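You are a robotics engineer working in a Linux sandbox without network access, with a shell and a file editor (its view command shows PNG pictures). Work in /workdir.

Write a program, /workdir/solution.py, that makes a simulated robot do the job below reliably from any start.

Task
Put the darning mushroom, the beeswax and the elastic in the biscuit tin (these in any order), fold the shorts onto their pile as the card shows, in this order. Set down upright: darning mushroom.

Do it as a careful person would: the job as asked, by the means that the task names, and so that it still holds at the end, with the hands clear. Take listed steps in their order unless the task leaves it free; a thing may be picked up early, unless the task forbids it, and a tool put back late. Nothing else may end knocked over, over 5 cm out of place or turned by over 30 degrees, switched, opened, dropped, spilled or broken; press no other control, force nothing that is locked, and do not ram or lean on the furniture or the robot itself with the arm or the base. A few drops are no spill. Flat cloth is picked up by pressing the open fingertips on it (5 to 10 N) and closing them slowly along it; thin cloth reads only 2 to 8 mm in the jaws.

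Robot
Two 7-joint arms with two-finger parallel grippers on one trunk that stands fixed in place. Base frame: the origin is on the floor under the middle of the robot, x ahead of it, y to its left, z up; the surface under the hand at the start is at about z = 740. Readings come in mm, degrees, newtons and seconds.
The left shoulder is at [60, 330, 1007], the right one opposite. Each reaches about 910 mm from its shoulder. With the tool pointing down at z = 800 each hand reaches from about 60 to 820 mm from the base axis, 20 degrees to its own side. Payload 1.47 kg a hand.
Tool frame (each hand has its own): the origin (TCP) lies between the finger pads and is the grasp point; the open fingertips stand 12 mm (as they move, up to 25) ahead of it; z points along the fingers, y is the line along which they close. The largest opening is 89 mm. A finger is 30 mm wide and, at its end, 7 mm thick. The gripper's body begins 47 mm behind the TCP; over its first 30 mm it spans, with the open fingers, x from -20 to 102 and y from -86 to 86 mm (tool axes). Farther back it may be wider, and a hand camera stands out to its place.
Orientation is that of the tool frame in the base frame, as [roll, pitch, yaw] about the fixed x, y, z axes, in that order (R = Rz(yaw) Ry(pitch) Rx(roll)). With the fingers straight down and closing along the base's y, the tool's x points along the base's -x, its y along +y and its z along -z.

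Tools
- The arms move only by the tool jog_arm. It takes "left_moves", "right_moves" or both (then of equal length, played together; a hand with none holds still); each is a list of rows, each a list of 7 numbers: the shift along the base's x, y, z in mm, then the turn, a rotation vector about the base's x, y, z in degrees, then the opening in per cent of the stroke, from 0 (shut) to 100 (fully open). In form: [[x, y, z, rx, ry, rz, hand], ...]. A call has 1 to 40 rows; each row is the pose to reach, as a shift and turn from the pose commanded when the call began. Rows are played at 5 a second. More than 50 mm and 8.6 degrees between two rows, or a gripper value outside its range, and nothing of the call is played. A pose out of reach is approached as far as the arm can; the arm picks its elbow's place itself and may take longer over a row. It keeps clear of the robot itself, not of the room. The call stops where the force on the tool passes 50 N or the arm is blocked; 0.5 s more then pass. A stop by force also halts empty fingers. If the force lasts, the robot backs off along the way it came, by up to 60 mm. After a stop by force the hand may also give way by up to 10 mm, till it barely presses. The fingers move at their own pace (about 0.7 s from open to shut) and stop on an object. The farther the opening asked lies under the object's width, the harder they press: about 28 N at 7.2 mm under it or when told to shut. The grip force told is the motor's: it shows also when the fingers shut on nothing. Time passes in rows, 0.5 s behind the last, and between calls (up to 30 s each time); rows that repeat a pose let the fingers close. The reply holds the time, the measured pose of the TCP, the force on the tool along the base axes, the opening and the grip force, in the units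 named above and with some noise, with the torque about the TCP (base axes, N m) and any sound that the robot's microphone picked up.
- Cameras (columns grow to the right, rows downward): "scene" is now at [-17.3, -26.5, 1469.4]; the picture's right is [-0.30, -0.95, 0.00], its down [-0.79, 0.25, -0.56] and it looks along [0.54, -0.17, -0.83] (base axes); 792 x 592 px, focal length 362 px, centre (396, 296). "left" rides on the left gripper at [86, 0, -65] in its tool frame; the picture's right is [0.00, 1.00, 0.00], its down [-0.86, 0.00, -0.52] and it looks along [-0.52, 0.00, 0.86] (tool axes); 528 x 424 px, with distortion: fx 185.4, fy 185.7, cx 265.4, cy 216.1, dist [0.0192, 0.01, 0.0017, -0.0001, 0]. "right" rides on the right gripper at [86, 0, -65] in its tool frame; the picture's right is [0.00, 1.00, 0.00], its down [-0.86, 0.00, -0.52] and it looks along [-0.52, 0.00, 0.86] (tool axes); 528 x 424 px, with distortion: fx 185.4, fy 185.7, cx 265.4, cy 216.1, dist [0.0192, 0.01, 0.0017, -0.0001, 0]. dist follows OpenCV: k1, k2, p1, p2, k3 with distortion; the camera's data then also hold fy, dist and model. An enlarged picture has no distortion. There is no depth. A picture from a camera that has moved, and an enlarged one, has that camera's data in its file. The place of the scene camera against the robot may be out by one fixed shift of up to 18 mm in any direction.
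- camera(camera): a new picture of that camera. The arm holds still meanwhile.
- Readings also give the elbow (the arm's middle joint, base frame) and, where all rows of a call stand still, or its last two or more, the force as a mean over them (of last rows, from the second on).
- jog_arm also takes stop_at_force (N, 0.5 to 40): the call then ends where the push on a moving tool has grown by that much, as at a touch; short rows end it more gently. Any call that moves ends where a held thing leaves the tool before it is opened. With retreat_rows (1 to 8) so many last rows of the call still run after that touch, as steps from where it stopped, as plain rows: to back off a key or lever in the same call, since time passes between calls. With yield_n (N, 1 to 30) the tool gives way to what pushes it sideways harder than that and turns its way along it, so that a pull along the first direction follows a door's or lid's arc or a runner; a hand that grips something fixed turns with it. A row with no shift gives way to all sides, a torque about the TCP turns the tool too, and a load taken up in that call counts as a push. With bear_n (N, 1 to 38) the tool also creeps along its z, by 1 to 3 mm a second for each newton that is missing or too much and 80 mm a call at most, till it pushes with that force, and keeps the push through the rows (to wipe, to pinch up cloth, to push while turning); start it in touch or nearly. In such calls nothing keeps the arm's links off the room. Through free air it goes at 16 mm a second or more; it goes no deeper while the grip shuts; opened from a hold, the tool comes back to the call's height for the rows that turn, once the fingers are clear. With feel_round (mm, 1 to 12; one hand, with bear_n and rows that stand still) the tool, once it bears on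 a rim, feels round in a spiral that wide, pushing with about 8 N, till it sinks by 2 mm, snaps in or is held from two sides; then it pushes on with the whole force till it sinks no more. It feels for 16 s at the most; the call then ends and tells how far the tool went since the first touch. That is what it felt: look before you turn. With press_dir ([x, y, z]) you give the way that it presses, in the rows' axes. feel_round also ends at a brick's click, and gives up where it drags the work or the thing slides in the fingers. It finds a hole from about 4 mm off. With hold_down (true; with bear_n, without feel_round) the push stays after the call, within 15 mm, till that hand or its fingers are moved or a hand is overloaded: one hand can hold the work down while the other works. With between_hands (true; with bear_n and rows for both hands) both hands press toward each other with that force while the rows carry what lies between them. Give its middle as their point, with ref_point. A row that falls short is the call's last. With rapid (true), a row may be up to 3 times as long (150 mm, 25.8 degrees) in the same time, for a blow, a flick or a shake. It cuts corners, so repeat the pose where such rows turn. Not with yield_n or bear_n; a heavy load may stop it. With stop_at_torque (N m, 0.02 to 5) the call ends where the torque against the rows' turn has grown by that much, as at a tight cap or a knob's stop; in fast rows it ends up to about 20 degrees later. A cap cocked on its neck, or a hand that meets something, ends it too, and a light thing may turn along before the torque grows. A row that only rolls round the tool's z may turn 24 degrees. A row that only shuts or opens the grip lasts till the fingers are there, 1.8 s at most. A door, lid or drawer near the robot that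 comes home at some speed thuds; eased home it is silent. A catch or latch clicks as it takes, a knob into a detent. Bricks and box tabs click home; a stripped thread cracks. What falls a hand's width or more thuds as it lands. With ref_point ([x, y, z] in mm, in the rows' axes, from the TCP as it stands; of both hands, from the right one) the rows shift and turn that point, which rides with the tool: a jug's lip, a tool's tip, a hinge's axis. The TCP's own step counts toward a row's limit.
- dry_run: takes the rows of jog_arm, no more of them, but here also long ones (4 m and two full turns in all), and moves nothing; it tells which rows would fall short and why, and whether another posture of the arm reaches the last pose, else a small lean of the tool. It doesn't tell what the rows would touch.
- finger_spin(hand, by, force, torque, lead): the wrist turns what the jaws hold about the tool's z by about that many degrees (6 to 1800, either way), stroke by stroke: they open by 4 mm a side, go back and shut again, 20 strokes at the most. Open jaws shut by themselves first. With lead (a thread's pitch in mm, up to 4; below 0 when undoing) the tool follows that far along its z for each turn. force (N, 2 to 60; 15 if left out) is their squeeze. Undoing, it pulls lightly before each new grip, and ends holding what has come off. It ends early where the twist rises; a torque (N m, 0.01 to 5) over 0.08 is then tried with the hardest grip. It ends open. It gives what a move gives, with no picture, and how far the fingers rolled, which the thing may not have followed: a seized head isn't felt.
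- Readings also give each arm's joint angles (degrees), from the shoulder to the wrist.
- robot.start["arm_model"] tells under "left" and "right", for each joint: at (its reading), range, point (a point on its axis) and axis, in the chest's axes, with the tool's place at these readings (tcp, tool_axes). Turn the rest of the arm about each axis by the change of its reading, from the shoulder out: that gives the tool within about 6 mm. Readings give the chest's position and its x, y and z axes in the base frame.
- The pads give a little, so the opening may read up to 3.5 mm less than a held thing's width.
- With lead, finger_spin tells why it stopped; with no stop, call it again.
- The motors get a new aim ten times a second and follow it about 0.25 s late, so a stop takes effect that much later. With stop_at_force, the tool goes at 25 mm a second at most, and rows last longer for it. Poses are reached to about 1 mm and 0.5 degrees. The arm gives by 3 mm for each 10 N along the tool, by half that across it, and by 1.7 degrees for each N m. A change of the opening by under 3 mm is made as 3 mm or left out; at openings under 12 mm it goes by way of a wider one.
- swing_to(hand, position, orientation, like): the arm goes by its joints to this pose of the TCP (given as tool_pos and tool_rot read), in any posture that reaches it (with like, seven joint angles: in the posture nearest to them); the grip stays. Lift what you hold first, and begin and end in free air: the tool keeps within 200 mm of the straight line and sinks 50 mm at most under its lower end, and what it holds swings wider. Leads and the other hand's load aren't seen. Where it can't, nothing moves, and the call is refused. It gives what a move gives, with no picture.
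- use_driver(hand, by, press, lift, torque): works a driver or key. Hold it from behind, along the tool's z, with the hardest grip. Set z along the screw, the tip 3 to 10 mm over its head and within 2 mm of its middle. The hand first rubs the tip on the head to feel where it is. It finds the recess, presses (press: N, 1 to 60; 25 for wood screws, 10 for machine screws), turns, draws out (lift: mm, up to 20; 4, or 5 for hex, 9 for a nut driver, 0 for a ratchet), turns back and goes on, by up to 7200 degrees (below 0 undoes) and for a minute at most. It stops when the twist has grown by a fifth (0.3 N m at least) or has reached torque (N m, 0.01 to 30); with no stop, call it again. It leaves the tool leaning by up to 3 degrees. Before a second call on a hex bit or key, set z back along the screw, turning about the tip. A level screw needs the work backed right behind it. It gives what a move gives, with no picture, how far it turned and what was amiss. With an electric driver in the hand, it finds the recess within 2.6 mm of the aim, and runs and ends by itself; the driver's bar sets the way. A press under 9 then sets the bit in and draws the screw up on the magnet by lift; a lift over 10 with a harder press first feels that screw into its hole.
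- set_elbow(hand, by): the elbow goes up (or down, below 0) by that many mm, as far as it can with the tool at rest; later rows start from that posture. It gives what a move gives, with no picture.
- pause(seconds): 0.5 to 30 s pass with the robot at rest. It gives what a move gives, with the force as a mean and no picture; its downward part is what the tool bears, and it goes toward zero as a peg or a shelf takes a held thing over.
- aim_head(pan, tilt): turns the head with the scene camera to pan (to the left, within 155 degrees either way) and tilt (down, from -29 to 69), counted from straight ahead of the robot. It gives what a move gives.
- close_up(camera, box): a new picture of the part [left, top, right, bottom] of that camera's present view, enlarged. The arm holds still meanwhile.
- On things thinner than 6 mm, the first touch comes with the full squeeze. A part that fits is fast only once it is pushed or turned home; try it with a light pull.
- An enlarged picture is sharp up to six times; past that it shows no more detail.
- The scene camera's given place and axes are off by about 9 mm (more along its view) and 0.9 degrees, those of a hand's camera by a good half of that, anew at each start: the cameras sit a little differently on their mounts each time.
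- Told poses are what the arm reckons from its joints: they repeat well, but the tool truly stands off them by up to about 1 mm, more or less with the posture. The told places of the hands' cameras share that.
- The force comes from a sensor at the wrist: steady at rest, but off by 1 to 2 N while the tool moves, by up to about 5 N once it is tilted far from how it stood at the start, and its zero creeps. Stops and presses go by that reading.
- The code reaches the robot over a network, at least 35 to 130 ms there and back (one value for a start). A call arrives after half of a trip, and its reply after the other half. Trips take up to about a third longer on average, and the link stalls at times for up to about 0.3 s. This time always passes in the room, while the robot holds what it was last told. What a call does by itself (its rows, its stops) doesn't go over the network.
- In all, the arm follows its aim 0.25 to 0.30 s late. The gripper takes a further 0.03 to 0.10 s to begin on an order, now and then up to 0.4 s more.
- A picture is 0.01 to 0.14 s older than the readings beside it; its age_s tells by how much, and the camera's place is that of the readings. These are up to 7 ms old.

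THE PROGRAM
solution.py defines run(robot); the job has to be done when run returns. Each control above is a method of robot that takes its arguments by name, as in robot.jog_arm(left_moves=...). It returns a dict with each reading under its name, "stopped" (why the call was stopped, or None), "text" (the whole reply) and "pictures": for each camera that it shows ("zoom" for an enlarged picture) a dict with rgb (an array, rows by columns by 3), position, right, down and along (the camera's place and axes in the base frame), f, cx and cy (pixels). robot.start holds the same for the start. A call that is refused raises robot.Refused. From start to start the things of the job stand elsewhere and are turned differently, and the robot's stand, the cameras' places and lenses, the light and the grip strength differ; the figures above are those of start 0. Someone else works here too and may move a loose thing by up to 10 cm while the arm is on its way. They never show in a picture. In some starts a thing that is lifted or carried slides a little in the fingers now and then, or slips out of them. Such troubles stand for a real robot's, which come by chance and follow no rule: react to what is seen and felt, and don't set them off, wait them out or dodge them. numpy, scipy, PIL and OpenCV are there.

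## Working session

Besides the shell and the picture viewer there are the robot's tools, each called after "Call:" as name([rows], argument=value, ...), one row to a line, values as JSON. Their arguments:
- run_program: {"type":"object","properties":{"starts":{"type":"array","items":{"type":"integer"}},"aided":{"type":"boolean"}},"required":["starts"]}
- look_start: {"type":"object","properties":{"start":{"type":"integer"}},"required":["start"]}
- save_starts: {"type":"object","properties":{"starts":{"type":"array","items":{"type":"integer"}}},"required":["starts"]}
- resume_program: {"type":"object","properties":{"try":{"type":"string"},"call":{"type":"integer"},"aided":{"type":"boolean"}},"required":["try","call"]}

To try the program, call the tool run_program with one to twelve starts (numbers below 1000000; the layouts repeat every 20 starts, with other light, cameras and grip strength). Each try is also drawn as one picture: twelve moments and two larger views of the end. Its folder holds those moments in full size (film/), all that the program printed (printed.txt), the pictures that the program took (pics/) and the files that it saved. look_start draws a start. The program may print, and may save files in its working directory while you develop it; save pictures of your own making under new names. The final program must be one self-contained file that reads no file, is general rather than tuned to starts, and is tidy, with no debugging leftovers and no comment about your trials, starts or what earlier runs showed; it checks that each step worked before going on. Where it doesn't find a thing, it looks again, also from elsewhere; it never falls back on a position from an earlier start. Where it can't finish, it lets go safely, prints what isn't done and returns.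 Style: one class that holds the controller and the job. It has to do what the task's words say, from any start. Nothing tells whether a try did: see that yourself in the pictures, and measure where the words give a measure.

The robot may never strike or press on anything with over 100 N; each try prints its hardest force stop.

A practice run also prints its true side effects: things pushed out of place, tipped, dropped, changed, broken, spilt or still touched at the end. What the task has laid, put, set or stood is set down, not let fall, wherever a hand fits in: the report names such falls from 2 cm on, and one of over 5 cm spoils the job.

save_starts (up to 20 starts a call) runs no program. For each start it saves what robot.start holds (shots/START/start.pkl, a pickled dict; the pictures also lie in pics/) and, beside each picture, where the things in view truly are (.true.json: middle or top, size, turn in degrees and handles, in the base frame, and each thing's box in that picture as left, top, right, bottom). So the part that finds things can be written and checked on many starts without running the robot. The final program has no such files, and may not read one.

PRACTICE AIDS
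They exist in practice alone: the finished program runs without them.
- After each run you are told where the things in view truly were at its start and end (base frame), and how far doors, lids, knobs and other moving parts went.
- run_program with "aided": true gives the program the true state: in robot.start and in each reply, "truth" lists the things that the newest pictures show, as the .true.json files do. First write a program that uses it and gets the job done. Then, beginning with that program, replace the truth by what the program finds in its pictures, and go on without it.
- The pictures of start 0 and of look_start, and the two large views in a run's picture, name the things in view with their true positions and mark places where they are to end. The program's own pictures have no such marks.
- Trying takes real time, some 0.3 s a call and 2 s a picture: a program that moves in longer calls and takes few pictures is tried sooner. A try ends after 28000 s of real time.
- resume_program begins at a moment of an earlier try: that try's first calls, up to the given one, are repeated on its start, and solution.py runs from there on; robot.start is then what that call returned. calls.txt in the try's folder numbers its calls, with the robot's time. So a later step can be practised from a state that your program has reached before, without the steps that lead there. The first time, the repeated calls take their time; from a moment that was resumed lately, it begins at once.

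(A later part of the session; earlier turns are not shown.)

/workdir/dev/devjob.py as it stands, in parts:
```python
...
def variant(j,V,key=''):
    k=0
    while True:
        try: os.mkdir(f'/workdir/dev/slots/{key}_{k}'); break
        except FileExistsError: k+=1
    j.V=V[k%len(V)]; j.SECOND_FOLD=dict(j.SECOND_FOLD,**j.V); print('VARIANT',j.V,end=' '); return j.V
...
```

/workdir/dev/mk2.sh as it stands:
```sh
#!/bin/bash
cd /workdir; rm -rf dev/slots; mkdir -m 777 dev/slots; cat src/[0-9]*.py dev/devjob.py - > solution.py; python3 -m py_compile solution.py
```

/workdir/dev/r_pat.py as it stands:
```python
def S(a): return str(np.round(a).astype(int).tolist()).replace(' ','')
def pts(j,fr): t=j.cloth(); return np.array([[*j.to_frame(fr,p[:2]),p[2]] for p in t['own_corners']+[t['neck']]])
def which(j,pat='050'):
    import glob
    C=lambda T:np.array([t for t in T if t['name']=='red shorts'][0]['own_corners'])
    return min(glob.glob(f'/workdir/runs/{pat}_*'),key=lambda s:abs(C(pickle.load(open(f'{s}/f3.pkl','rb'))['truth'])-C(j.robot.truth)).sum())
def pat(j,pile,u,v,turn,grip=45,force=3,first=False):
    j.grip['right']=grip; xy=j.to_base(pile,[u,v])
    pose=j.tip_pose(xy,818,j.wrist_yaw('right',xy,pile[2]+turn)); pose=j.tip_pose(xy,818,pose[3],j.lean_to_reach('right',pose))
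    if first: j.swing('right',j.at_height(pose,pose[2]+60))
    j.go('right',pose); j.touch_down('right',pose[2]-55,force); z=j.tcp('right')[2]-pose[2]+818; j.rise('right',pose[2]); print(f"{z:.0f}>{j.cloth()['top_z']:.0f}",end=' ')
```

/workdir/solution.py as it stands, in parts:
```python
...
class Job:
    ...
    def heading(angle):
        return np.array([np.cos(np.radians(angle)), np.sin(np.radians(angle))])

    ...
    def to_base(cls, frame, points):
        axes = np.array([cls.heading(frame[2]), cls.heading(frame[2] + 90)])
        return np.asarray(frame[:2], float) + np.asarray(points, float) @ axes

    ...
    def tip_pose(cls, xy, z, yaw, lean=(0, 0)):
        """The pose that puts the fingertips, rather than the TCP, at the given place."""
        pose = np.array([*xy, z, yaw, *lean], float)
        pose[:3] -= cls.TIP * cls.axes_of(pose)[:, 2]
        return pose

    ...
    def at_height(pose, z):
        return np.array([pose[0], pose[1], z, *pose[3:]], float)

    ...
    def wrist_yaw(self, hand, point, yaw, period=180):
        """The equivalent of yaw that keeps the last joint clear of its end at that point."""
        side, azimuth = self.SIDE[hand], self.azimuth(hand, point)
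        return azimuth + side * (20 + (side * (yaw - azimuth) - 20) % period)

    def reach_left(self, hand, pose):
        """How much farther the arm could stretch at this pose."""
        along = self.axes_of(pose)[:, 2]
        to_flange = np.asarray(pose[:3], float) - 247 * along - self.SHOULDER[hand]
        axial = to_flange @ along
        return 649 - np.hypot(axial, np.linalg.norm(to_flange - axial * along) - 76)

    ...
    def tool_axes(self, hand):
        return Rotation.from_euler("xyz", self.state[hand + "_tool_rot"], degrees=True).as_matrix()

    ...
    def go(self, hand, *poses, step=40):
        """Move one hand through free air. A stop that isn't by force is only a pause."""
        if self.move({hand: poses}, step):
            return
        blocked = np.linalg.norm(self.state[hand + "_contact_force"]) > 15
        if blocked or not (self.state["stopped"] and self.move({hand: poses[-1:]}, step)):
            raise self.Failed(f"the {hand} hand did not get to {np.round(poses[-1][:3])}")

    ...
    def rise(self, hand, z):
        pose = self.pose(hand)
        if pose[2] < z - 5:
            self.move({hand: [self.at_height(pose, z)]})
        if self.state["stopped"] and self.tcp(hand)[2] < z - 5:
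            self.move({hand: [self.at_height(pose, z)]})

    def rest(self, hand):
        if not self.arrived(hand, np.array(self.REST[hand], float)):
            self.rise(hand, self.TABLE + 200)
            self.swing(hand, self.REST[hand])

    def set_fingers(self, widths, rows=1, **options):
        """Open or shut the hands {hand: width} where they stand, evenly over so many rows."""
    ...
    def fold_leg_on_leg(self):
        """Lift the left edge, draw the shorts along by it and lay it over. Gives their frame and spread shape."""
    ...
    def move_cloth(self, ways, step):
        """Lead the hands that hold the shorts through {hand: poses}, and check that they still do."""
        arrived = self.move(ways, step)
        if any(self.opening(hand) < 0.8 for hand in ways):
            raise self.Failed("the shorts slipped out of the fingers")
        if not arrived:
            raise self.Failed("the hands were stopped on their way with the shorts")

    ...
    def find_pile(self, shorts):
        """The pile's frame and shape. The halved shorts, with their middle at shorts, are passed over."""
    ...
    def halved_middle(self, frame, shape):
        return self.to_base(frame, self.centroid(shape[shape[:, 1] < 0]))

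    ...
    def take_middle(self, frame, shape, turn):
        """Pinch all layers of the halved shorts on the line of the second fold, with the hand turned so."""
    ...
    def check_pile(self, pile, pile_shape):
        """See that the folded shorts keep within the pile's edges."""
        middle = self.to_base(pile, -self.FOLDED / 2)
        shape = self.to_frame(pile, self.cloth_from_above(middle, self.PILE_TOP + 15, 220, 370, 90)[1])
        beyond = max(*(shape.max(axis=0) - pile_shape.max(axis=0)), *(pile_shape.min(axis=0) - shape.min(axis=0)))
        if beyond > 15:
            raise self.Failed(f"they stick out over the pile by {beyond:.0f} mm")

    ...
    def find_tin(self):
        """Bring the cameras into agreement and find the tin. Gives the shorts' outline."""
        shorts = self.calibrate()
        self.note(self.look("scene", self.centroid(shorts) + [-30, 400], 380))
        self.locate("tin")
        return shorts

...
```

View /workdir/view/o.png

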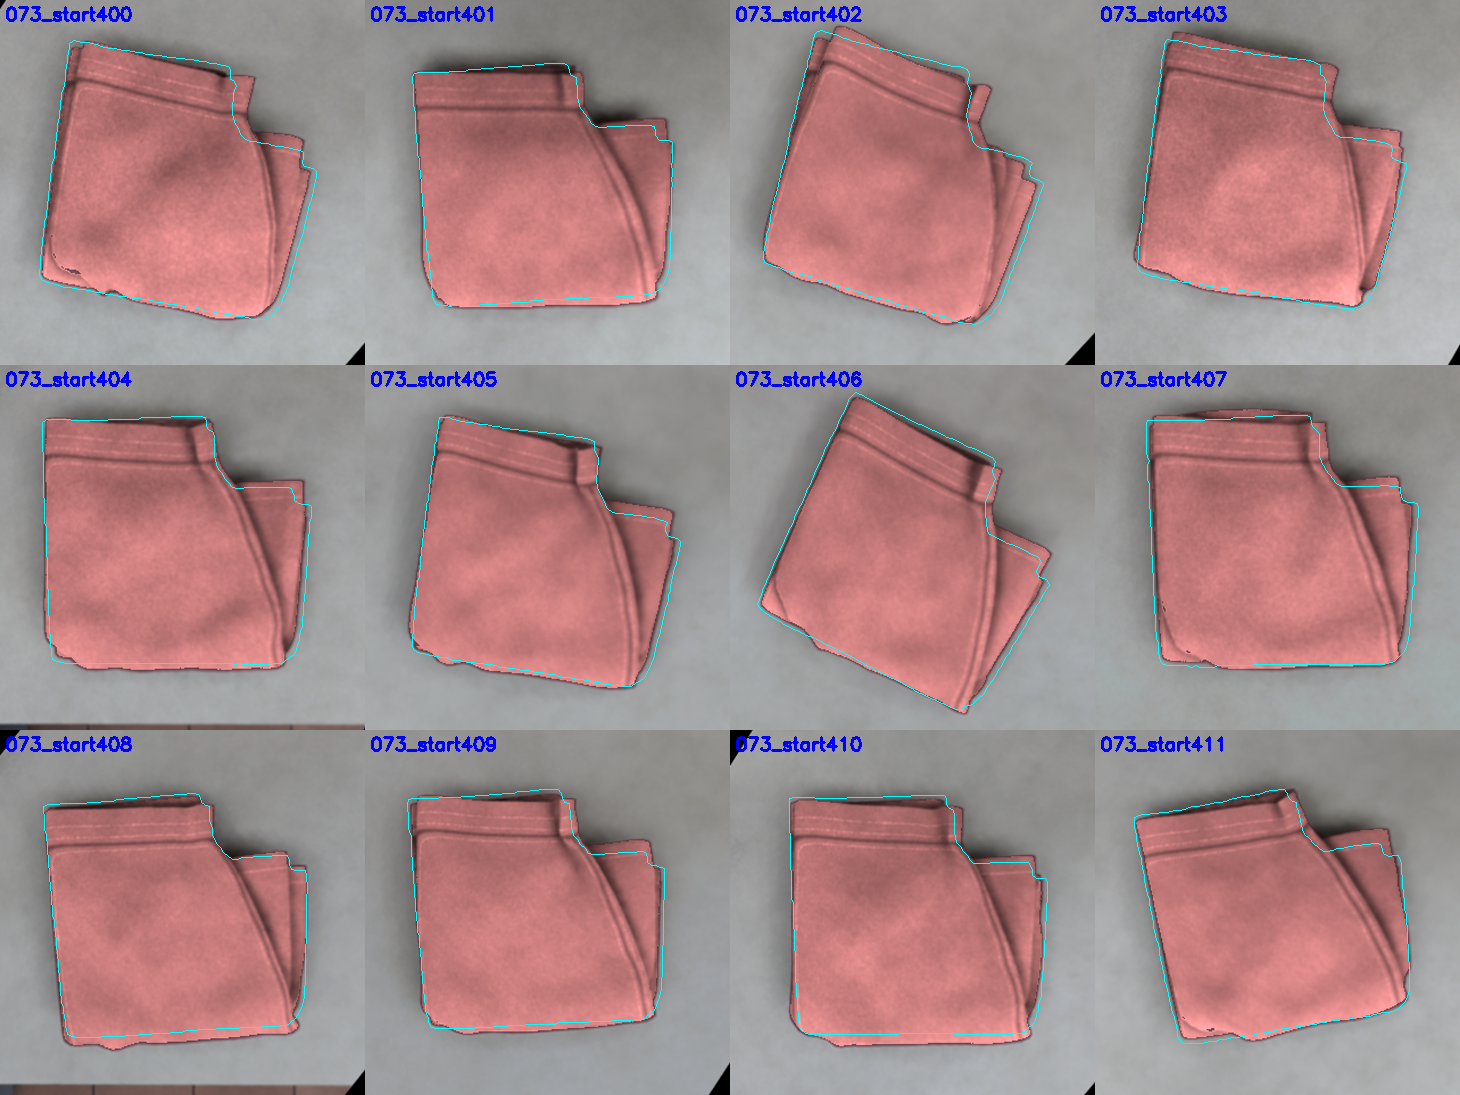

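```bash
cd /workdir && cp solution.py dev/final_073.py && cat > dev/r_v.py <<'E'
PILES={0:(607,-729,-9),1:(602,-535,5),2:(727,-715,-14),3:(521,-597,-8),4:(577,-605,1),5:(685,-580,-7),6:(662,-549,-24),7:(655,-581,3),8:(473,-659,5),9:(684,-640,4),10:(624,-723,2),11:(650,-589,11),12:(508,-667,-2),13:(606,-533,-24),14:(548,-638,-2),15:(567,-531,22),16:(640,-630,18),17:(491,-645,29),18:(581,-676,10),19:(614,-535,25)}
def main(j):
    j.find_tin(); frame,shape=j.fold_leg_on_leg(); j.rest('right'); pile,ps=j.find_pile(j.halved_middle(frame,shape))
    c=j.to_base(pile,[-106,-115]); key=min(PILES,key=lambda n:np.linalg.norm(c-PILES[n][:2])+2*abs(pile[2]-PILES[n][2]))
    V=dict(hang=165,eu=-184,ev=-91,last=22,over=60,aside=48,a0=0,a1=90,l0=0,l1=60,lean1=42,side0=0,up=45,yaw0=0,lim=42,y0=20,y1=70,dip=0,margin=15); V.update(variant(j,VARIANTS,str(key)))
    turn=j.wrist_yaw('right',j.to_base(pile,[0,-100]),pile[2]-90)-pile[2]; hang=V['hang']
    def held(u,aside,height,lean,side=0,yaw=0):
        xy=j.to_base(pile,[u,V['ev']-aside])
        for forward in range(int(lean),50,2):
            pose=j.tip_pose(xy,768+height,pile[2]+turn+yaw,forward*j.heading(pile[2]+V.get('ly',0)*yaw)+side*j.heading(pile[2]-90))
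            if j.reach_left('right',pose)>=V['margin']: break
        return pose
    fw=lambda p:p[4:]@j.heading(pile[2])
    end=V['eu']; aside=V['aside']; s0=V['side0']
    pinch=j.take_middle(frame,shape,turn)
    j.move_cloth({'right':[j.at_height(pinch,768+hang+60)]},20)
    over=next((u for u in range(V['over'],0,-5) if fw(held(u,aside,hang+V['up'],0,s0))<V['lim']),0)
    span=min(over-end,hang+20)
    j.move_cloth({'right':[held(over,aside,hang+V['up'],0,s0,V['yaw0'])]},25); j.state=j.robot.pause(seconds=2)
    print('over',over,'lean',round(fw(j.pose('right'))),'hang',S(pts(j,pile)[[0,1,4]]-[over,V['ev']-aside,768+hang+V['up']]))
    arc=[held(over-span*np.sin(np.radians(a)),np.interp(a,[V['a0'],V['a1']],[aside,0]),max(hang*np.cos(np.radians(a))-V['dip']*np.interp(a,[0,40,70],[1,1,0]),V['last']),np.interp(a,[V['l0'],V['l1']],[0,V['lean1']]),np.interp(a,[15,50],[s0,0]),np.interp(a,[V['y0'],V['y1']],[V['yaw0'],0])) for a in range(0,91,10)]
    j.move_cloth({'right':arc+[held(end,0,V['last'],V['lean1'])]},15)
    j.set_fingers({'right':25},rows=3)
    back=j.pose('right')-np.append(45*j.tool_axes('right')[:,2],np.zeros(3)); j.go('right',back,j.at_height(back,back[2]+60),step=20); j.rise('right',900)
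    j.ops=j.ops[-4:-3]; j.check_pile(pile,ps)
E
(cat dev/r_pat.py; echo "VARIANTS=[{'aside':90,'a0':10,'a1':55},{'aside':60,'l0':35,'l1':75,'a0':10,'a1':70},{'aside':60,'yaw0':35,'y0':15,'y1':60,'a1':70}]"; cat dev/r_v.py) | dev/mk2.sh
```

```text
(no output)
```

Call:
run_program(starts=[205,225,245,209,229,249,211,231,251,207,227,247], aided=true)

```text
start 205: the program crashed; ended at 125 s after 66 calls; force stops 0; side effects: none; picture: runs/074_start205/film.png
truly, at the start (base frame, mm): darning mushroom middle [507.0, 342.0, 768.0], turned -57.0 degrees; biscuit tin top [695.0, 205.0, 744.0], turned -90.0 degrees; beeswax middle [524.0, 81.0, 750.0], turned 165.0 degrees; elastic middle [502.0, 194.0, 753.0], turned 90.0 degrees; red shorts middle [659.0, -180.0, 743.0], its own corners (two of the hem, then the upper outer ends) [[478.0, 60.0, 747.0], [478.0, -420.0, 748.0], [842.0, -328.0, 748.0], [841.0, -36.0, 751.0]], the middle of its top edge [842.0, -180.0, 742.0], 100% lying open
truly, at the end (base frame, mm): darning mushroom middle [507.0, 342.0, 768.0], turned -57.0 degrees; biscuit tin top [695.0, 205.0, 744.0], turned -90.0 degrees; beeswax middle [529.0, 67.0, 750.0], turned 173.0 degrees; elastic middle [502.0, 194.0, 753.0], turned 90.0 degrees; red shorts middle [674.0, -161.0, 743.0], its own corners (two of the hem, then the upper outer ends) [[481.0, 57.0, 741.0], [510.0, -410.0, 746.0], [861.0, -290.0, 750.0], [839.0, -16.0, 751.0]], the middle of its top edge [856.0, -147.0, 742.0], 100% lying open; card middle [985.0, -142.0, 873.0], turned -100.0 degrees; biscuit tin middle [695.0, 205.0, 757.0], turned -90.0 degrees
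32 PINCH MISS; 49 PINCH MISS; 66 PINCH MISS; Traceback (most recent call last):
  File "<frozen runpy>", line 203, in _run_module_as_main
  File "<frozen runpy>", line 88, in _run_code
  File "solution.py", line 1099, in run
    def run(robot): main(DevJob(robot))
                    ~~~~^^^^^^^^^^^^^^^
  File "solution.py", line 1114, in main
    j.find_tin(); frame,shape=j.fold_leg_on_leg(); j.rest('right'); pile,ps=j.find_pile(j.halved_middle(frame,shape))
                              ~~~~~~~~~~~~~~~~~^^
  File "solution.py", line 792, in fold_leg_on_leg
    frame, shape = self.take_left_edge()
                   ~~~~~~~~~~~~~~~~~~~^^
  File "solution.py", line 1067, in take_left_edge
    s.keep('f0'); return super().take_left_edge()
                         ~~~~~~~~~~~~~~~~~~~~~~^^
  File "solution.py", line 778, in take_left_edge
    raise self.Failed("the shorts' left corners could not be taken")
<run_path>.Job.Failed: the shorts' left corners could not be taken

start 225: the program ran to its end; ended at 192 s after 96 calls; force stops 0; side effects: none; picture: runs/074_start225/film.png
truly, at the start (base frame, mm): darning mushroom middle [507.0, 342.0, 768.0], turned -57.0 degrees; biscuit tin top [695.0, 205.0, 744.0], turned -90.0 degrees; beeswax middle [524.0, 81.0, 750.0], turned 165.0 degrees; elastic middle [502.0, 194.0, 753.0], turned 90.0 degrees; red shorts middle [659.0, -180.0, 743.0], its own corners (two of the hem, then the upper outer ends) [[478.0, 60.0, 747.0], [478.0, -420.0, 748.0], [842.0, -328.0, 748.0], [841.0, -36.0, 751.0]], the middle of its top edge [842.0, -180.0, 742.0], 100% lying open; biscuit tin middle [695.0, 205.0, 757.0], turned -90.0 degrees
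truly, at the end (base frame, mm): darning mushroom middle [507.0, 342.0, 768.0], turned -57.0 degrees; biscuit tin top [695.0, 205.0, 744.0], turned -90.0 degrees; beeswax middle [532.0, 73.0, 750.0], turned 179.0 degrees; elastic middle [502.0, 194.0, 753.0], turned 90.0 degrees; red shorts middle [677.0, -561.0, 785.0], its own corners (two of the hem, then the upper outer ends) [[701.0, -671.0, 772.0], [721.0, -690.0, 777.0], [781.0, -624.0, 775.0], [776.0, -605.0, 800.0]], the middle of its top edge [801.0, -482.0, 782.0], 29% lying open; folded red shorts middle [684.0, -580.0, 763.0], turned -97.0 degrees; folded red shorts middle [669.0, -583.0, 747.0], turned -99.0 degrees
32 PINCH MISS; 49 PINCH MISS; VARIANT {'aside': 90, 'a0': 10, 'a1': 55} over 60 lean 42 hang [[-48,-32,-157],[-24,-53,-165],[47,70,-178]]
P8.1 ext [-216. -219.] [ 1. -2.] top 812.0 [[-78,-204,772],[-56,-221,777],[-4,-149,775],[-11,-130,800],[0,-5,782]]

start 245: the program ran to its end; ended at 199 s after 96 calls; force stops 0; side effects: none; picture: runs/074_start245/film.png
truly, at the start (base frame, mm): darning mushroom middle [507.0, 342.0, 768.0], turned -57.0 degrees; biscuit tin top [695.0, 205.0, 744.0], turned -90.0 degrees; beeswax middle [524.0, 81.0, 750.0], turned 165.0 degrees; elastic middle [502.0, 194.0, 753.0], turned 90.0 degrees; red shorts middle [659.0, -180.0, 743.0], its own corners (two of the hem, then the upper outer ends) [[478.0, 60.0, 747.0], [478.0, -420.0, 748.0], [842.0, -328.0, 748.0], [841.0, -36.0, 751.0]], the middle of its top edge [842.0, -180.0, 742.0], 100% lying open; biscuit tin middle [695.0, 205.0, 757.0], turned -90.0 degrees
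truly, at the end (base frame, mm): darning mushroom middle [507.0, 342.0, 768.0], turned -57.0 degrees; biscuit tin top [695.0, 205.0, 744.0], turned -90.0 degrees; beeswax middle [527.0, 72.0, 750.0], turned 180.0 degrees; elastic middle [502.0, 194.0, 753.0], turned 90.0 degrees; red shorts middle [677.0, -563.0, 784.0], its own corners (two of the hem, then the upper outer ends) [[695.0, -653.0, 772.0], [726.0, -691.0, 770.0], [782.0, -630.0, 776.0], [771.0, -616.0, 802.0]], the middle of its top edge [808.0, -494.0, 786.0], 30% lying open; folded red shorts middle [684.0, -580.0, 763.0], turned -97.0 degrees; folded red shorts middle [669.0, -583.0, 747.0], turned -99.0 degrees
32 PINCH MISS; 49 PINCH MISS; VARIANT {'aside': 60, 'l0': 35, 'l1': 75, 'a0': 10, 'a1': 70} over 60 lean 40 hang [[-55,-39,-155],[-32,-50,-167],[43,72,-181]]
P10.8 ext [-218. -217.] [ 8. -1.] top 812.0 [[-87,-185,772],[-53,-220,770],[-3,-153,776],[-16,-140,802],[7,-15,786]]

start 209: the program ran to its end; ended at 124 s after 61 calls; force stops 0; side effects: none; picture: runs/074_start209/film.png
truly, at the start (base frame, mm): darning mushroom middle [548.0, 212.0, 768.0], turned 148.0 degrees; biscuit tin top [695.0, 155.0, 744.0], turned -90.0 degrees; beeswax middle [496.0, 59.0, 750.0], turned -169.0 degrees; elastic middle [500.0, 123.0, 753.0], turned -38.0 degrees; red shorts middle [659.0, -230.0, 743.0], its own corners (two of the hem, then the upper outer ends) [[478.0, 10.0, 748.0], [478.0, -470.0, 748.0], [842.0, -378.0, 748.0], [841.0, -86.0, 752.0]], the middle of its top edge [842.0, -230.0, 742.0], 100% lying open; card middle [985.0, -164.0, 873.0], turned -79.0 degrees; biscuit tin middle [695.0, 155.0, 757.0], turned -90.0 degrees
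truly, at the end (base frame, mm): darning mushroom middle [548.0, 212.0, 768.0], turned 148.0 degrees; biscuit tin top [695.0, 155.0, 744.0], turned -90.0 degrees; beeswax middle [496.0, 59.0, 750.0], turned -169.0 degrees; elastic middle [500.0, 123.0, 753.0], turned -38.0 degrees; red shorts middle [667.0, -633.0, 784.0], its own corners (two of the hem, then the upper outer ends) [[713.0, -736.0, 772.0], [721.0, -757.0, 773.0], [771.0, -687.0, 774.0], [768.0, -685.0, 797.0]], the middle of its top edge [793.0, -554.0, 788.0], 30% lying open; folded red shorts middle [684.0, -640.0, 763.0], turned -86.0 degrees; folded red shorts middle [671.0, -654.0, 747.0], turned -88.0 degrees
VARIANT {'aside': 60, 'l0': 35, 'l1': 75, 'a0': 10, 'a1': 70} over 25 lean 40 hang [[-45,-58,-152],[-17,-88,-159],[60,75,-172]]
P7.6 ext [-228. -229.] [12.  2.] top 810.0 [[-84,-213,772],[-78,-234,773],[-22,-169,774],[-25,-166,797],[9,-38,788]]

start 229: the program crashed; ended at 126 s after 62 calls; force stops 0; side effects: none; picture: runs/074_start229/film.png
truly, at the start (base frame, mm): darning mushroom middle [548.0, 212.0, 768.0], turned 148.0 degrees; biscuit tin top [695.0, 155.0, 744.0], turned -90.0 degrees; beeswax middle [496.0, 59.0, 750.0], turned -169.0 degrees; elastic middle [500.0, 123.0, 753.0], turned -38.0 degrees; red shorts middle [659.0, -230.0, 743.0], its own corners (two of the hem, then the upper outer ends) [[478.0, 10.0, 748.0], [478.0, -470.0, 748.0], [842.0, -378.0, 748.0], [841.0, -86.0, 752.0]], the middle of its top edge [842.0, -230.0, 742.0], 100% lying open; biscuit tin middle [695.0, 155.0, 757.0], turned -90.0 degrees
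truly, at the end (base frame, mm): darning mushroom middle [548.0, 212.0, 768.0], turned 148.0 degrees; biscuit tin top [695.0, 155.0, 744.0], turned -90.0 degrees; beeswax middle [496.0, 59.0, 750.0], turned -169.0 degrees; elastic middle [500.0, 123.0, 753.0], turned -38.0 degrees; red shorts middle [666.0, -629.0, 785.0], its own corners (two of the hem, then the upper outer ends) [[664.0, -731.0, 772.0], [717.0, -746.0, 778.0], [769.0, -697.0, 776.0], [762.0, -679.0, 803.0]], the middle of its top edge [798.0, -562.0, 785.0], 28% lying open; folded red shorts middle [684.0, -640.0, 763.0], turned -86.0 degrees; folded red shorts middle [671.0, -654.0, 747.0], turned -88.0 degrees
VARIANT {'aside': 90, 'a0': 10, 'a1': 55} over 10 lean 42 hang [[-42,-35,-157],[-11,-56,-164],[44,67,-180]]
P10.9 ext [-228. -218.] [12. -3.] top 819.0 [[-135,-204,772],[-83,-224,778],[-27,-180,776],[-32,-161,803],[13,-48,785]]
Traceback (most recent call last):
  File "solution.py", line 1099, in run
    def run(robot): main(DevJob(robot))
                    ~~~~^^^^^^^^^^^^^^^
  File "solution.py", line 1136, in main
    j.ops=j.ops[-4:-3]; j.check_pile(pile,ps)
                        ~~~~~~~~~~~~^^^^^^^^^
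  File "solution.py", line 1076, in check_pile
    try: super().check_pile(pile,ps)
         ~~~~~~~~~~~~~~~~~~^^^^^^^^^
  File "solution.py", line 950, in check_pile
    raise self.Failed(f"they stick out over the pile by {beyond:.0f} mm")
<run_path>.Job.Failed: they stick out over the pile by 16 mm

start 249: the program crashed; ended at 125 s after 61 calls; force stops 0; side effects: none; picture: runs/074_start249/film.png
truly, at the start (base frame, mm): darning mushroom middle [548.0, 212.0, 768.0], turned 148.0 degrees; biscuit tin top [695.0, 155.0, 744.0], turned -90.0 degrees; beeswax middle [496.0, 59.0, 750.0], turned -169.0 degrees; elastic middle [500.0, 123.0, 753.0], turned -38.0 degrees; red shorts middle [659.0, -230.0, 743.0], its own corners (two of the hem, then the upper outer ends) [[478.0, 10.0, 748.0], [478.0, -470.0, 748.0], [842.0, -378.0, 748.0], [841.0, -86.0, 752.0]], the middle of its top edge [842.0, -230.0, 742.0], 100% lying open; biscuit tin middle [695.0, 155.0, 757.0], turned -90.0 degrees
truly, at the end (base frame, mm): darning mushroom middle [548.0, 212.0, 768.0], turned 148.0 degrees; biscuit tin top [695.0, 155.0, 744.0], turned -90.0 degrees; beeswax middle [496.0, 59.0, 750.0], turned -169.0 degrees; elastic middle [500.0, 123.0, 753.0], turned -38.0 degrees; red shorts middle [668.0, -633.0, 785.0], its own corners (two of the hem, then the upper outer ends) [[693.0, -756.0, 771.0], [703.0, -760.0, 790.0], [783.0, -681.0, 776.0], [772.0, -667.0, 801.0]], the middle of its top edge [790.0, -542.0, 787.0], 31% lying open; folded red shorts middle [684.0, -640.0, 763.0], turned -86.0 degrees; folded red shorts middle [671.0, -654.0, 747.0], turned -88.0 degrees
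VARIANT {'aside': 60, 'yaw0': 35, 'y0': 15, 'y1': 60, 'a1': 70} over 25 lean 40 hang [[19,-91,-130],[31,-72,-146],[45,50,-187]]
P8.1 ext [-227. -235.] [ 7. -2.] top 818.0 [[-106,-231,771],[-97,-236,790],[-10,-164,776],[-20,-149,801],[7,-26,787]]
Traceback (most recent call last):
  File "solution.py", line 1099, in run
    def run(robot): main(DevJob(robot))
                    ~~~~^^^^^^^^^^^^^^^
  File "solution.py", line 1136, in main
    j.ops=j.ops[-4:-3]; j.check_pile(pile,ps)
                        ~~~~~~~~~~~~^^^^^^^^^
  File "solution.py", line 1076, in check_pile
    try: super().check_pile(pile,ps)
         ~~~~~~~~~~~~~~~~~~^^^^^^^^^
  File "solution.py", line 950, in check_pile
    raise self.Failed(f"they stick out over the pile by {beyond:.0f} mm")
<run_path>.Job.Failed: they stick out over the pile by 16 mm

start 211: the program ran to its end; ended at 118 s after 62 calls; force stops 0; side effects: none; picture: runs/074_start211/film.png
truly, at the start (base frame, mm): darning mushroom middle [469.0, 200.0, 768.0], turned -100.0 degrees; biscuit tin top [645.0, 205.0, 744.0], turned -90.0 degrees; beeswax middle [440.0, 110.0, 750.0], turned -64.0 degrees; elastic middle [427.0, 289.0, 753.0], turned 96.0 degrees; red shorts middle [609.0, -180.0, 743.0], its own corners (two of the hem, then the upper outer ends) [[428.0, 60.0, 748.0], [428.0, -420.0, 748.0], [792.0, -328.0, 748.0], [791.0, -36.0, 752.0]], the middle of its top edge [792.0, -180.0, 742.0], 100% lying open; biscuit tin middle [645.0, 205.0, 757.0], turned -90.0 degrees
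truly, at the end (base frame, mm): darning mushroom middle [469.0, 200.0, 768.0], turned -100.0 degrees; biscuit tin top [645.0, 205.0, 744.0], turned -90.0 degrees; beeswax middle [440.0, 110.0, 750.0], turned -64.0 degrees; elastic middle [427.0, 289.0, 753.0], turned 96.0 degrees; red shorts middle [636.0, -575.0, 786.0], its own corners (two of the hem, then the upper outer ends) [[686.0, -669.0, 772.0], [723.0, -671.0, 776.0], [751.0, -610.0, 776.0], [742.0, -589.0, 805.0]], the middle of its top edge [735.0, -467.0, 780.0], 28% lying open; folded red shorts middle [649.0, -589.0, 763.0], turned -79.0 degrees; folded red shorts middle [639.0, -598.0, 747.0], turned -82.0 degrees
VARIANT {'aside': 60, 'yaw0': 35, 'y0': 15, 'y1': 60, 'a1': 70} over 60 lean 34 hang [[-30,-62,-144],[6,-66,-153],[26,51,-194]]
P10.9 ext [-218. -218.] [ 2. -2.] top 812.0 [[-85,-200,772],[-49,-209,776],[-9,-155,776],[-14,-132,805],[2,-11,780]]

start 231: the program ran to its end; ended at 124 s after 62 calls; force stops 0; side effects: none; picture: runs/074_start231/film.png
truly, at the start (base frame, mm): darning mushroom middle [469.0, 200.0, 768.0], turned -100.0 degrees; biscuit tin top [645.0, 205.0, 744.0], turned -90.0 degrees; beeswax middle [440.0, 110.0, 750.0], turned -64.0 degrees; elastic middle [427.0, 289.0, 753.0], turned 96.0 degrees; red shorts middle [609.0, -180.0, 743.0], its own corners (two of the hem, then the upper outer ends) [[428.0, 60.0, 748.0], [428.0, -420.0, 748.0], [792.0, -328.0, 748.0], [791.0, -35.0, 752.0]], the middle of its top edge [792.0, -180.0, 742.0], 100% lying open; biscuit tin middle [645.0, 205.0, 757.0], turned -90.0 degrees
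truly, at the end (base frame, mm): darning mushroom middle [469.0, 200.0, 768.0], turned -100.0 degrees; biscuit tin top [645.0, 205.0, 744.0], turned -90.0 degrees; beeswax middle [440.0, 110.0, 750.0], turned -64.0 degrees; elastic middle [427.0, 289.0, 753.0], turned 96.0 degrees; red shorts middle [635.0, -578.0, 784.0], its own corners (two of the hem, then the upper outer ends) [[690.0, -687.0, 772.0], [722.0, -678.0, 775.0], [756.0, -604.0, 776.0], [744.0, -594.0, 801.0]], the middle of its top edge [733.0, -464.0, 784.0], 31% lying open; folded red shorts middle [650.0, -589.0, 763.0], turned -79.0 degrees; folded red shorts middle [639.0, -598.0, 747.0], turned -82.0 degrees
VARIANT {'aside': 60, 'l0': 35, 'l1': 75, 'a0': 10, 'a1': 70} over 60 lean 34 hang [[-62,-49,-157],[-37,-61,-167],[46,82,-171]]
P10.8 ext [-220. -226.] [ 1. -3.] top 812.0 [[-85,-219,772],[-51,-216,775],[-4,-151,776],[-13,-138,801],[1,-9,784]]

start 251: the program ran to its end; ended at 127 s after 62 calls; force stops 0; side effects: none; picture: runs/074_start251/film.png
truly, at the start (base frame, mm): darning mushroom middle [469.0, 200.0, 768.0], turned -100.0 degrees; biscuit tin top [645.0, 205.0, 744.0], turned -90.0 degrees; beeswax middle [440.0, 110.0, 750.0], turned -64.0 degrees; elastic middle [427.0, 289.0, 753.0], turned 96.0 degrees; red shorts middle [609.0, -180.0, 743.0], its own corners (two of the hem, then the upper outer ends) [[428.0, 60.0, 748.0], [428.0, -420.0, 748.0], [792.0, -328.0, 748.0], [791.0, -35.0, 752.0]], the middle of its top edge [792.0, -180.0, 742.0], 100% lying open; biscuit tin middle [645.0, 205.0, 757.0], turned -90.0 degrees
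truly, at the end (base frame, mm): darning mushroom middle [469.0, 200.0, 768.0], turned -100.0 degrees; biscuit tin top [645.0, 205.0, 744.0], turned -90.0 degrees; beeswax middle [440.0, 110.0, 750.0], turned -64.0 degrees; elastic middle [427.0, 289.0, 753.0], turned 96.0 degrees; red shorts middle [637.0, -574.0, 785.0], its own corners (two of the hem, then the upper outer ends) [[682.0, -668.0, 772.0], [722.0, -679.0, 771.0], [757.0, -603.0, 775.0], [744.0, -590.0, 802.0]], the middle of its top edge [736.0, -463.0, 785.0], 30% lying open; folded red shorts middle [650.0, -589.0, 763.0], turned -79.0 degrees; folded red shorts middle [639.0, -598.0, 747.0], turned -82.0 degrees
VARIANT {'aside': 90, 'a0': 10, 'a1': 55} over 60 lean 40 hang [[-36,-33,-157],[-5,-55,-165],[47,72,-178]]
P10.8 ext [-217. -218.] [ 4. -2.] top 813.0 [[-90,-198,772],[-53,-217,771],[-4,-150,775],[-14,-135,802],[4,-9,785]]

start 207: the program ran to its end; ended at 123 s after 62 calls; force stops 0; side effects: none; picture: runs/074_start207/film.png
truly, at the start (base frame, mm): darning mushroom middle [559.0, 373.0, 768.0], turned -109.0 degrees; biscuit tin top [695.0, 205.0, 744.0], turned -90.0 degrees; beeswax middle [507.0, 201.0, 750.0], turned 89.0 degrees; elastic middle [544.0, 119.0, 753.0], turned -4.0 degrees; red shorts middle [659.0, -180.0, 743.0], its own corners (two of the hem, then the upper outer ends) [[478.0, 60.0, 748.0], [478.0, -420.0, 748.0], [842.0, -328.0, 748.0], [841.0, -35.0, 752.0]], the middle of its top edge [842.0, -180.0, 742.0], 100% lying open; biscuit tin middle [695.0, 205.0, 757.0], turned -90.0 degrees
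truly, at the end (base frame, mm): darning mushroom middle [559.0, 373.0, 768.0], turned -109.0 degrees; biscuit tin top [695.0, 205.0, 744.0], turned -90.0 degrees; beeswax middle [507.0, 201.0, 750.0], turned 89.0 degrees; elastic middle [544.0, 119.0, 753.0], turned -4.0 degrees; red shorts middle [645.0, -564.0, 785.0], its own corners (two of the hem, then the upper outer ends) [[682.0, -638.0, 772.0], [712.0, -682.0, 777.0], [760.0, -610.0, 775.0], [747.0, -593.0, 802.0]], the middle of its top edge [760.0, -472.0, 786.0], 30% lying open; folded red shorts middle [655.0, -581.0, 763.0], turned -87.0 degrees; folded red shorts middle [641.0, -595.0, 747.0], turned -90.0 degrees
VARIANT {'aside': 60, 'l0': 35, 'l1': 75, 'a0': 10, 'a1': 70} over 60 lean 34 hang [[-51,-20,-155],[-31,-44,-166],[45,75,-176]]
P10.9 ext [-219. -218.] [5. 3.] top 811.0 [[-82,-173,772],[-55,-219,777],[-3,-150,775],[-15,-132,802],[4,-12,786]]

start 227: the program ran to its end; ended at 126 s after 61 calls; force stops 0; side effects: none; picture: runs/074_start227/film.png
truly, at the start (base frame, mm): darning mushroom middle [559.0, 373.0, 768.0], turned -109.0 degrees; biscuit tin top [695.0, 205.0, 744.0], turned -90.0 degrees; beeswax middle [507.0, 201.0, 750.0], turned 89.0 degrees; elastic middle [544.0, 119.0, 753.0], turned -4.0 degrees; red shorts middle [659.0, -180.0, 743.0], its own corners (two of the hem, then the upper outer ends) [[478.0, 60.0, 748.0], [478.0, -420.0, 748.0], [842.0, -328.0, 748.0], [841.0, -36.0, 752.0]], the middle of its top edge [842.0, -180.0, 742.0], 100% lying open; biscuit tin middle [695.0, 205.0, 757.0], turned -90.0 degrees
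truly, at the end (base frame, mm): darning mushroom middle [559.0, 373.0, 768.0], turned -109.0 degrees; biscuit tin top [695.0, 205.0, 744.0], turned -90.0 degrees; beeswax middle [507.0, 201.0, 750.0], turned 89.0 degrees; elastic middle [544.0, 119.0, 753.0], turned -4.0 degrees; red shorts middle [644.0, -563.0, 784.0], its own corners (two of the hem, then the upper outer ends) [[695.0, -671.0, 772.0], [713.0, -678.0, 782.0], [758.0, -608.0, 775.0], [746.0, -589.0, 801.0]], the middle of its top edge [755.0, -466.0, 784.0], 29% lying open; folded red shorts middle [655.0, -581.0, 763.0], turned -87.0 degrees; folded red shorts middle [641.0, -595.0, 747.0], turned -90.0 degrees
VARIANT {'aside': 90, 'a0': 10, 'a1': 55} over 60 lean 38 hang [[-45,-26,-159],[-19,-47,-167],[47,75,-176]]
P8.5 ext [-219. -218.] [ 2. -1.] top 810.0 [[-71,-208,772],[-53,-216,782],[-4,-149,775],[-15,-129,801],[0,-7,784]]

start 247: the program ran to its end; ended at 125 s after 61 calls; force stops 0; side effects: none; picture: runs/074_start247/film.png
truly, at the start (base frame, mm): darning mushroom middle [559.0, 373.0, 768.0], turned -109.0 degrees; biscuit tin top [695.0, 205.0, 744.0], turned -90.0 degrees; beeswax middle [507.0, 201.0, 750.0], turned 89.0 degrees; elastic middle [544.0, 119.0, 753.0], turned -4.0 degrees; red shorts middle [659.0, -180.0, 743.0], its own corners (two of the hem, then the upper outer ends) [[478.0, 60.0, 748.0], [478.0, -420.0, 748.0], [842.0, -328.0, 748.0], [841.0, -36.0, 752.0]], the middle of its top edge [842.0, -180.0, 742.0], 100% lying open; biscuit tin middle [695.0, 205.0, 757.0], turned -90.0 degrees
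truly, at the end (base frame, mm): darning mushroom middle [559.0, 373.0, 768.0], turned -109.0 degrees; biscuit tin top [695.0, 205.0, 744.0], turned -90.0 degrees; beeswax middle [507.0, 201.0, 750.0], turned 89.0 degrees; elastic middle [544.0, 119.0, 753.0], turned -4.0 degrees; red shorts middle [645.0, -566.0, 787.0], its own corners (two of the hem, then the upper outer ends) [[679.0, -650.0, 772.0], [709.0, -669.0, 772.0], [751.0, -624.0, 775.0], [747.0, -597.0, 803.0]], the middle of its top edge [760.0, -478.0, 779.0], 27% lying open; folded red shorts middle [655.0, -581.0, 763.0], turned -87.0 degrees; folded red shorts middle [641.0, -595.0, 747.0], turned -90.0 degrees
VARIANT {'aside': 60, 'yaw0': 35, 'y0': 15, 'y1': 60, 'a1': 70} over 60 lean 34 hang [[-38,-51,-147],[-1,-59,-154],[32,49,-192]]
P8.2 ext [-218. -218.] [ 4. -4.] top 816.0 [[-86,-187,772],[-57,-208,772],[-12,-165,775],[-15,-138,803],[4,-20,779]]
```

```bash
cd /workdir && cp dev/final_073.py solution.py
```

```text
(no output)
```

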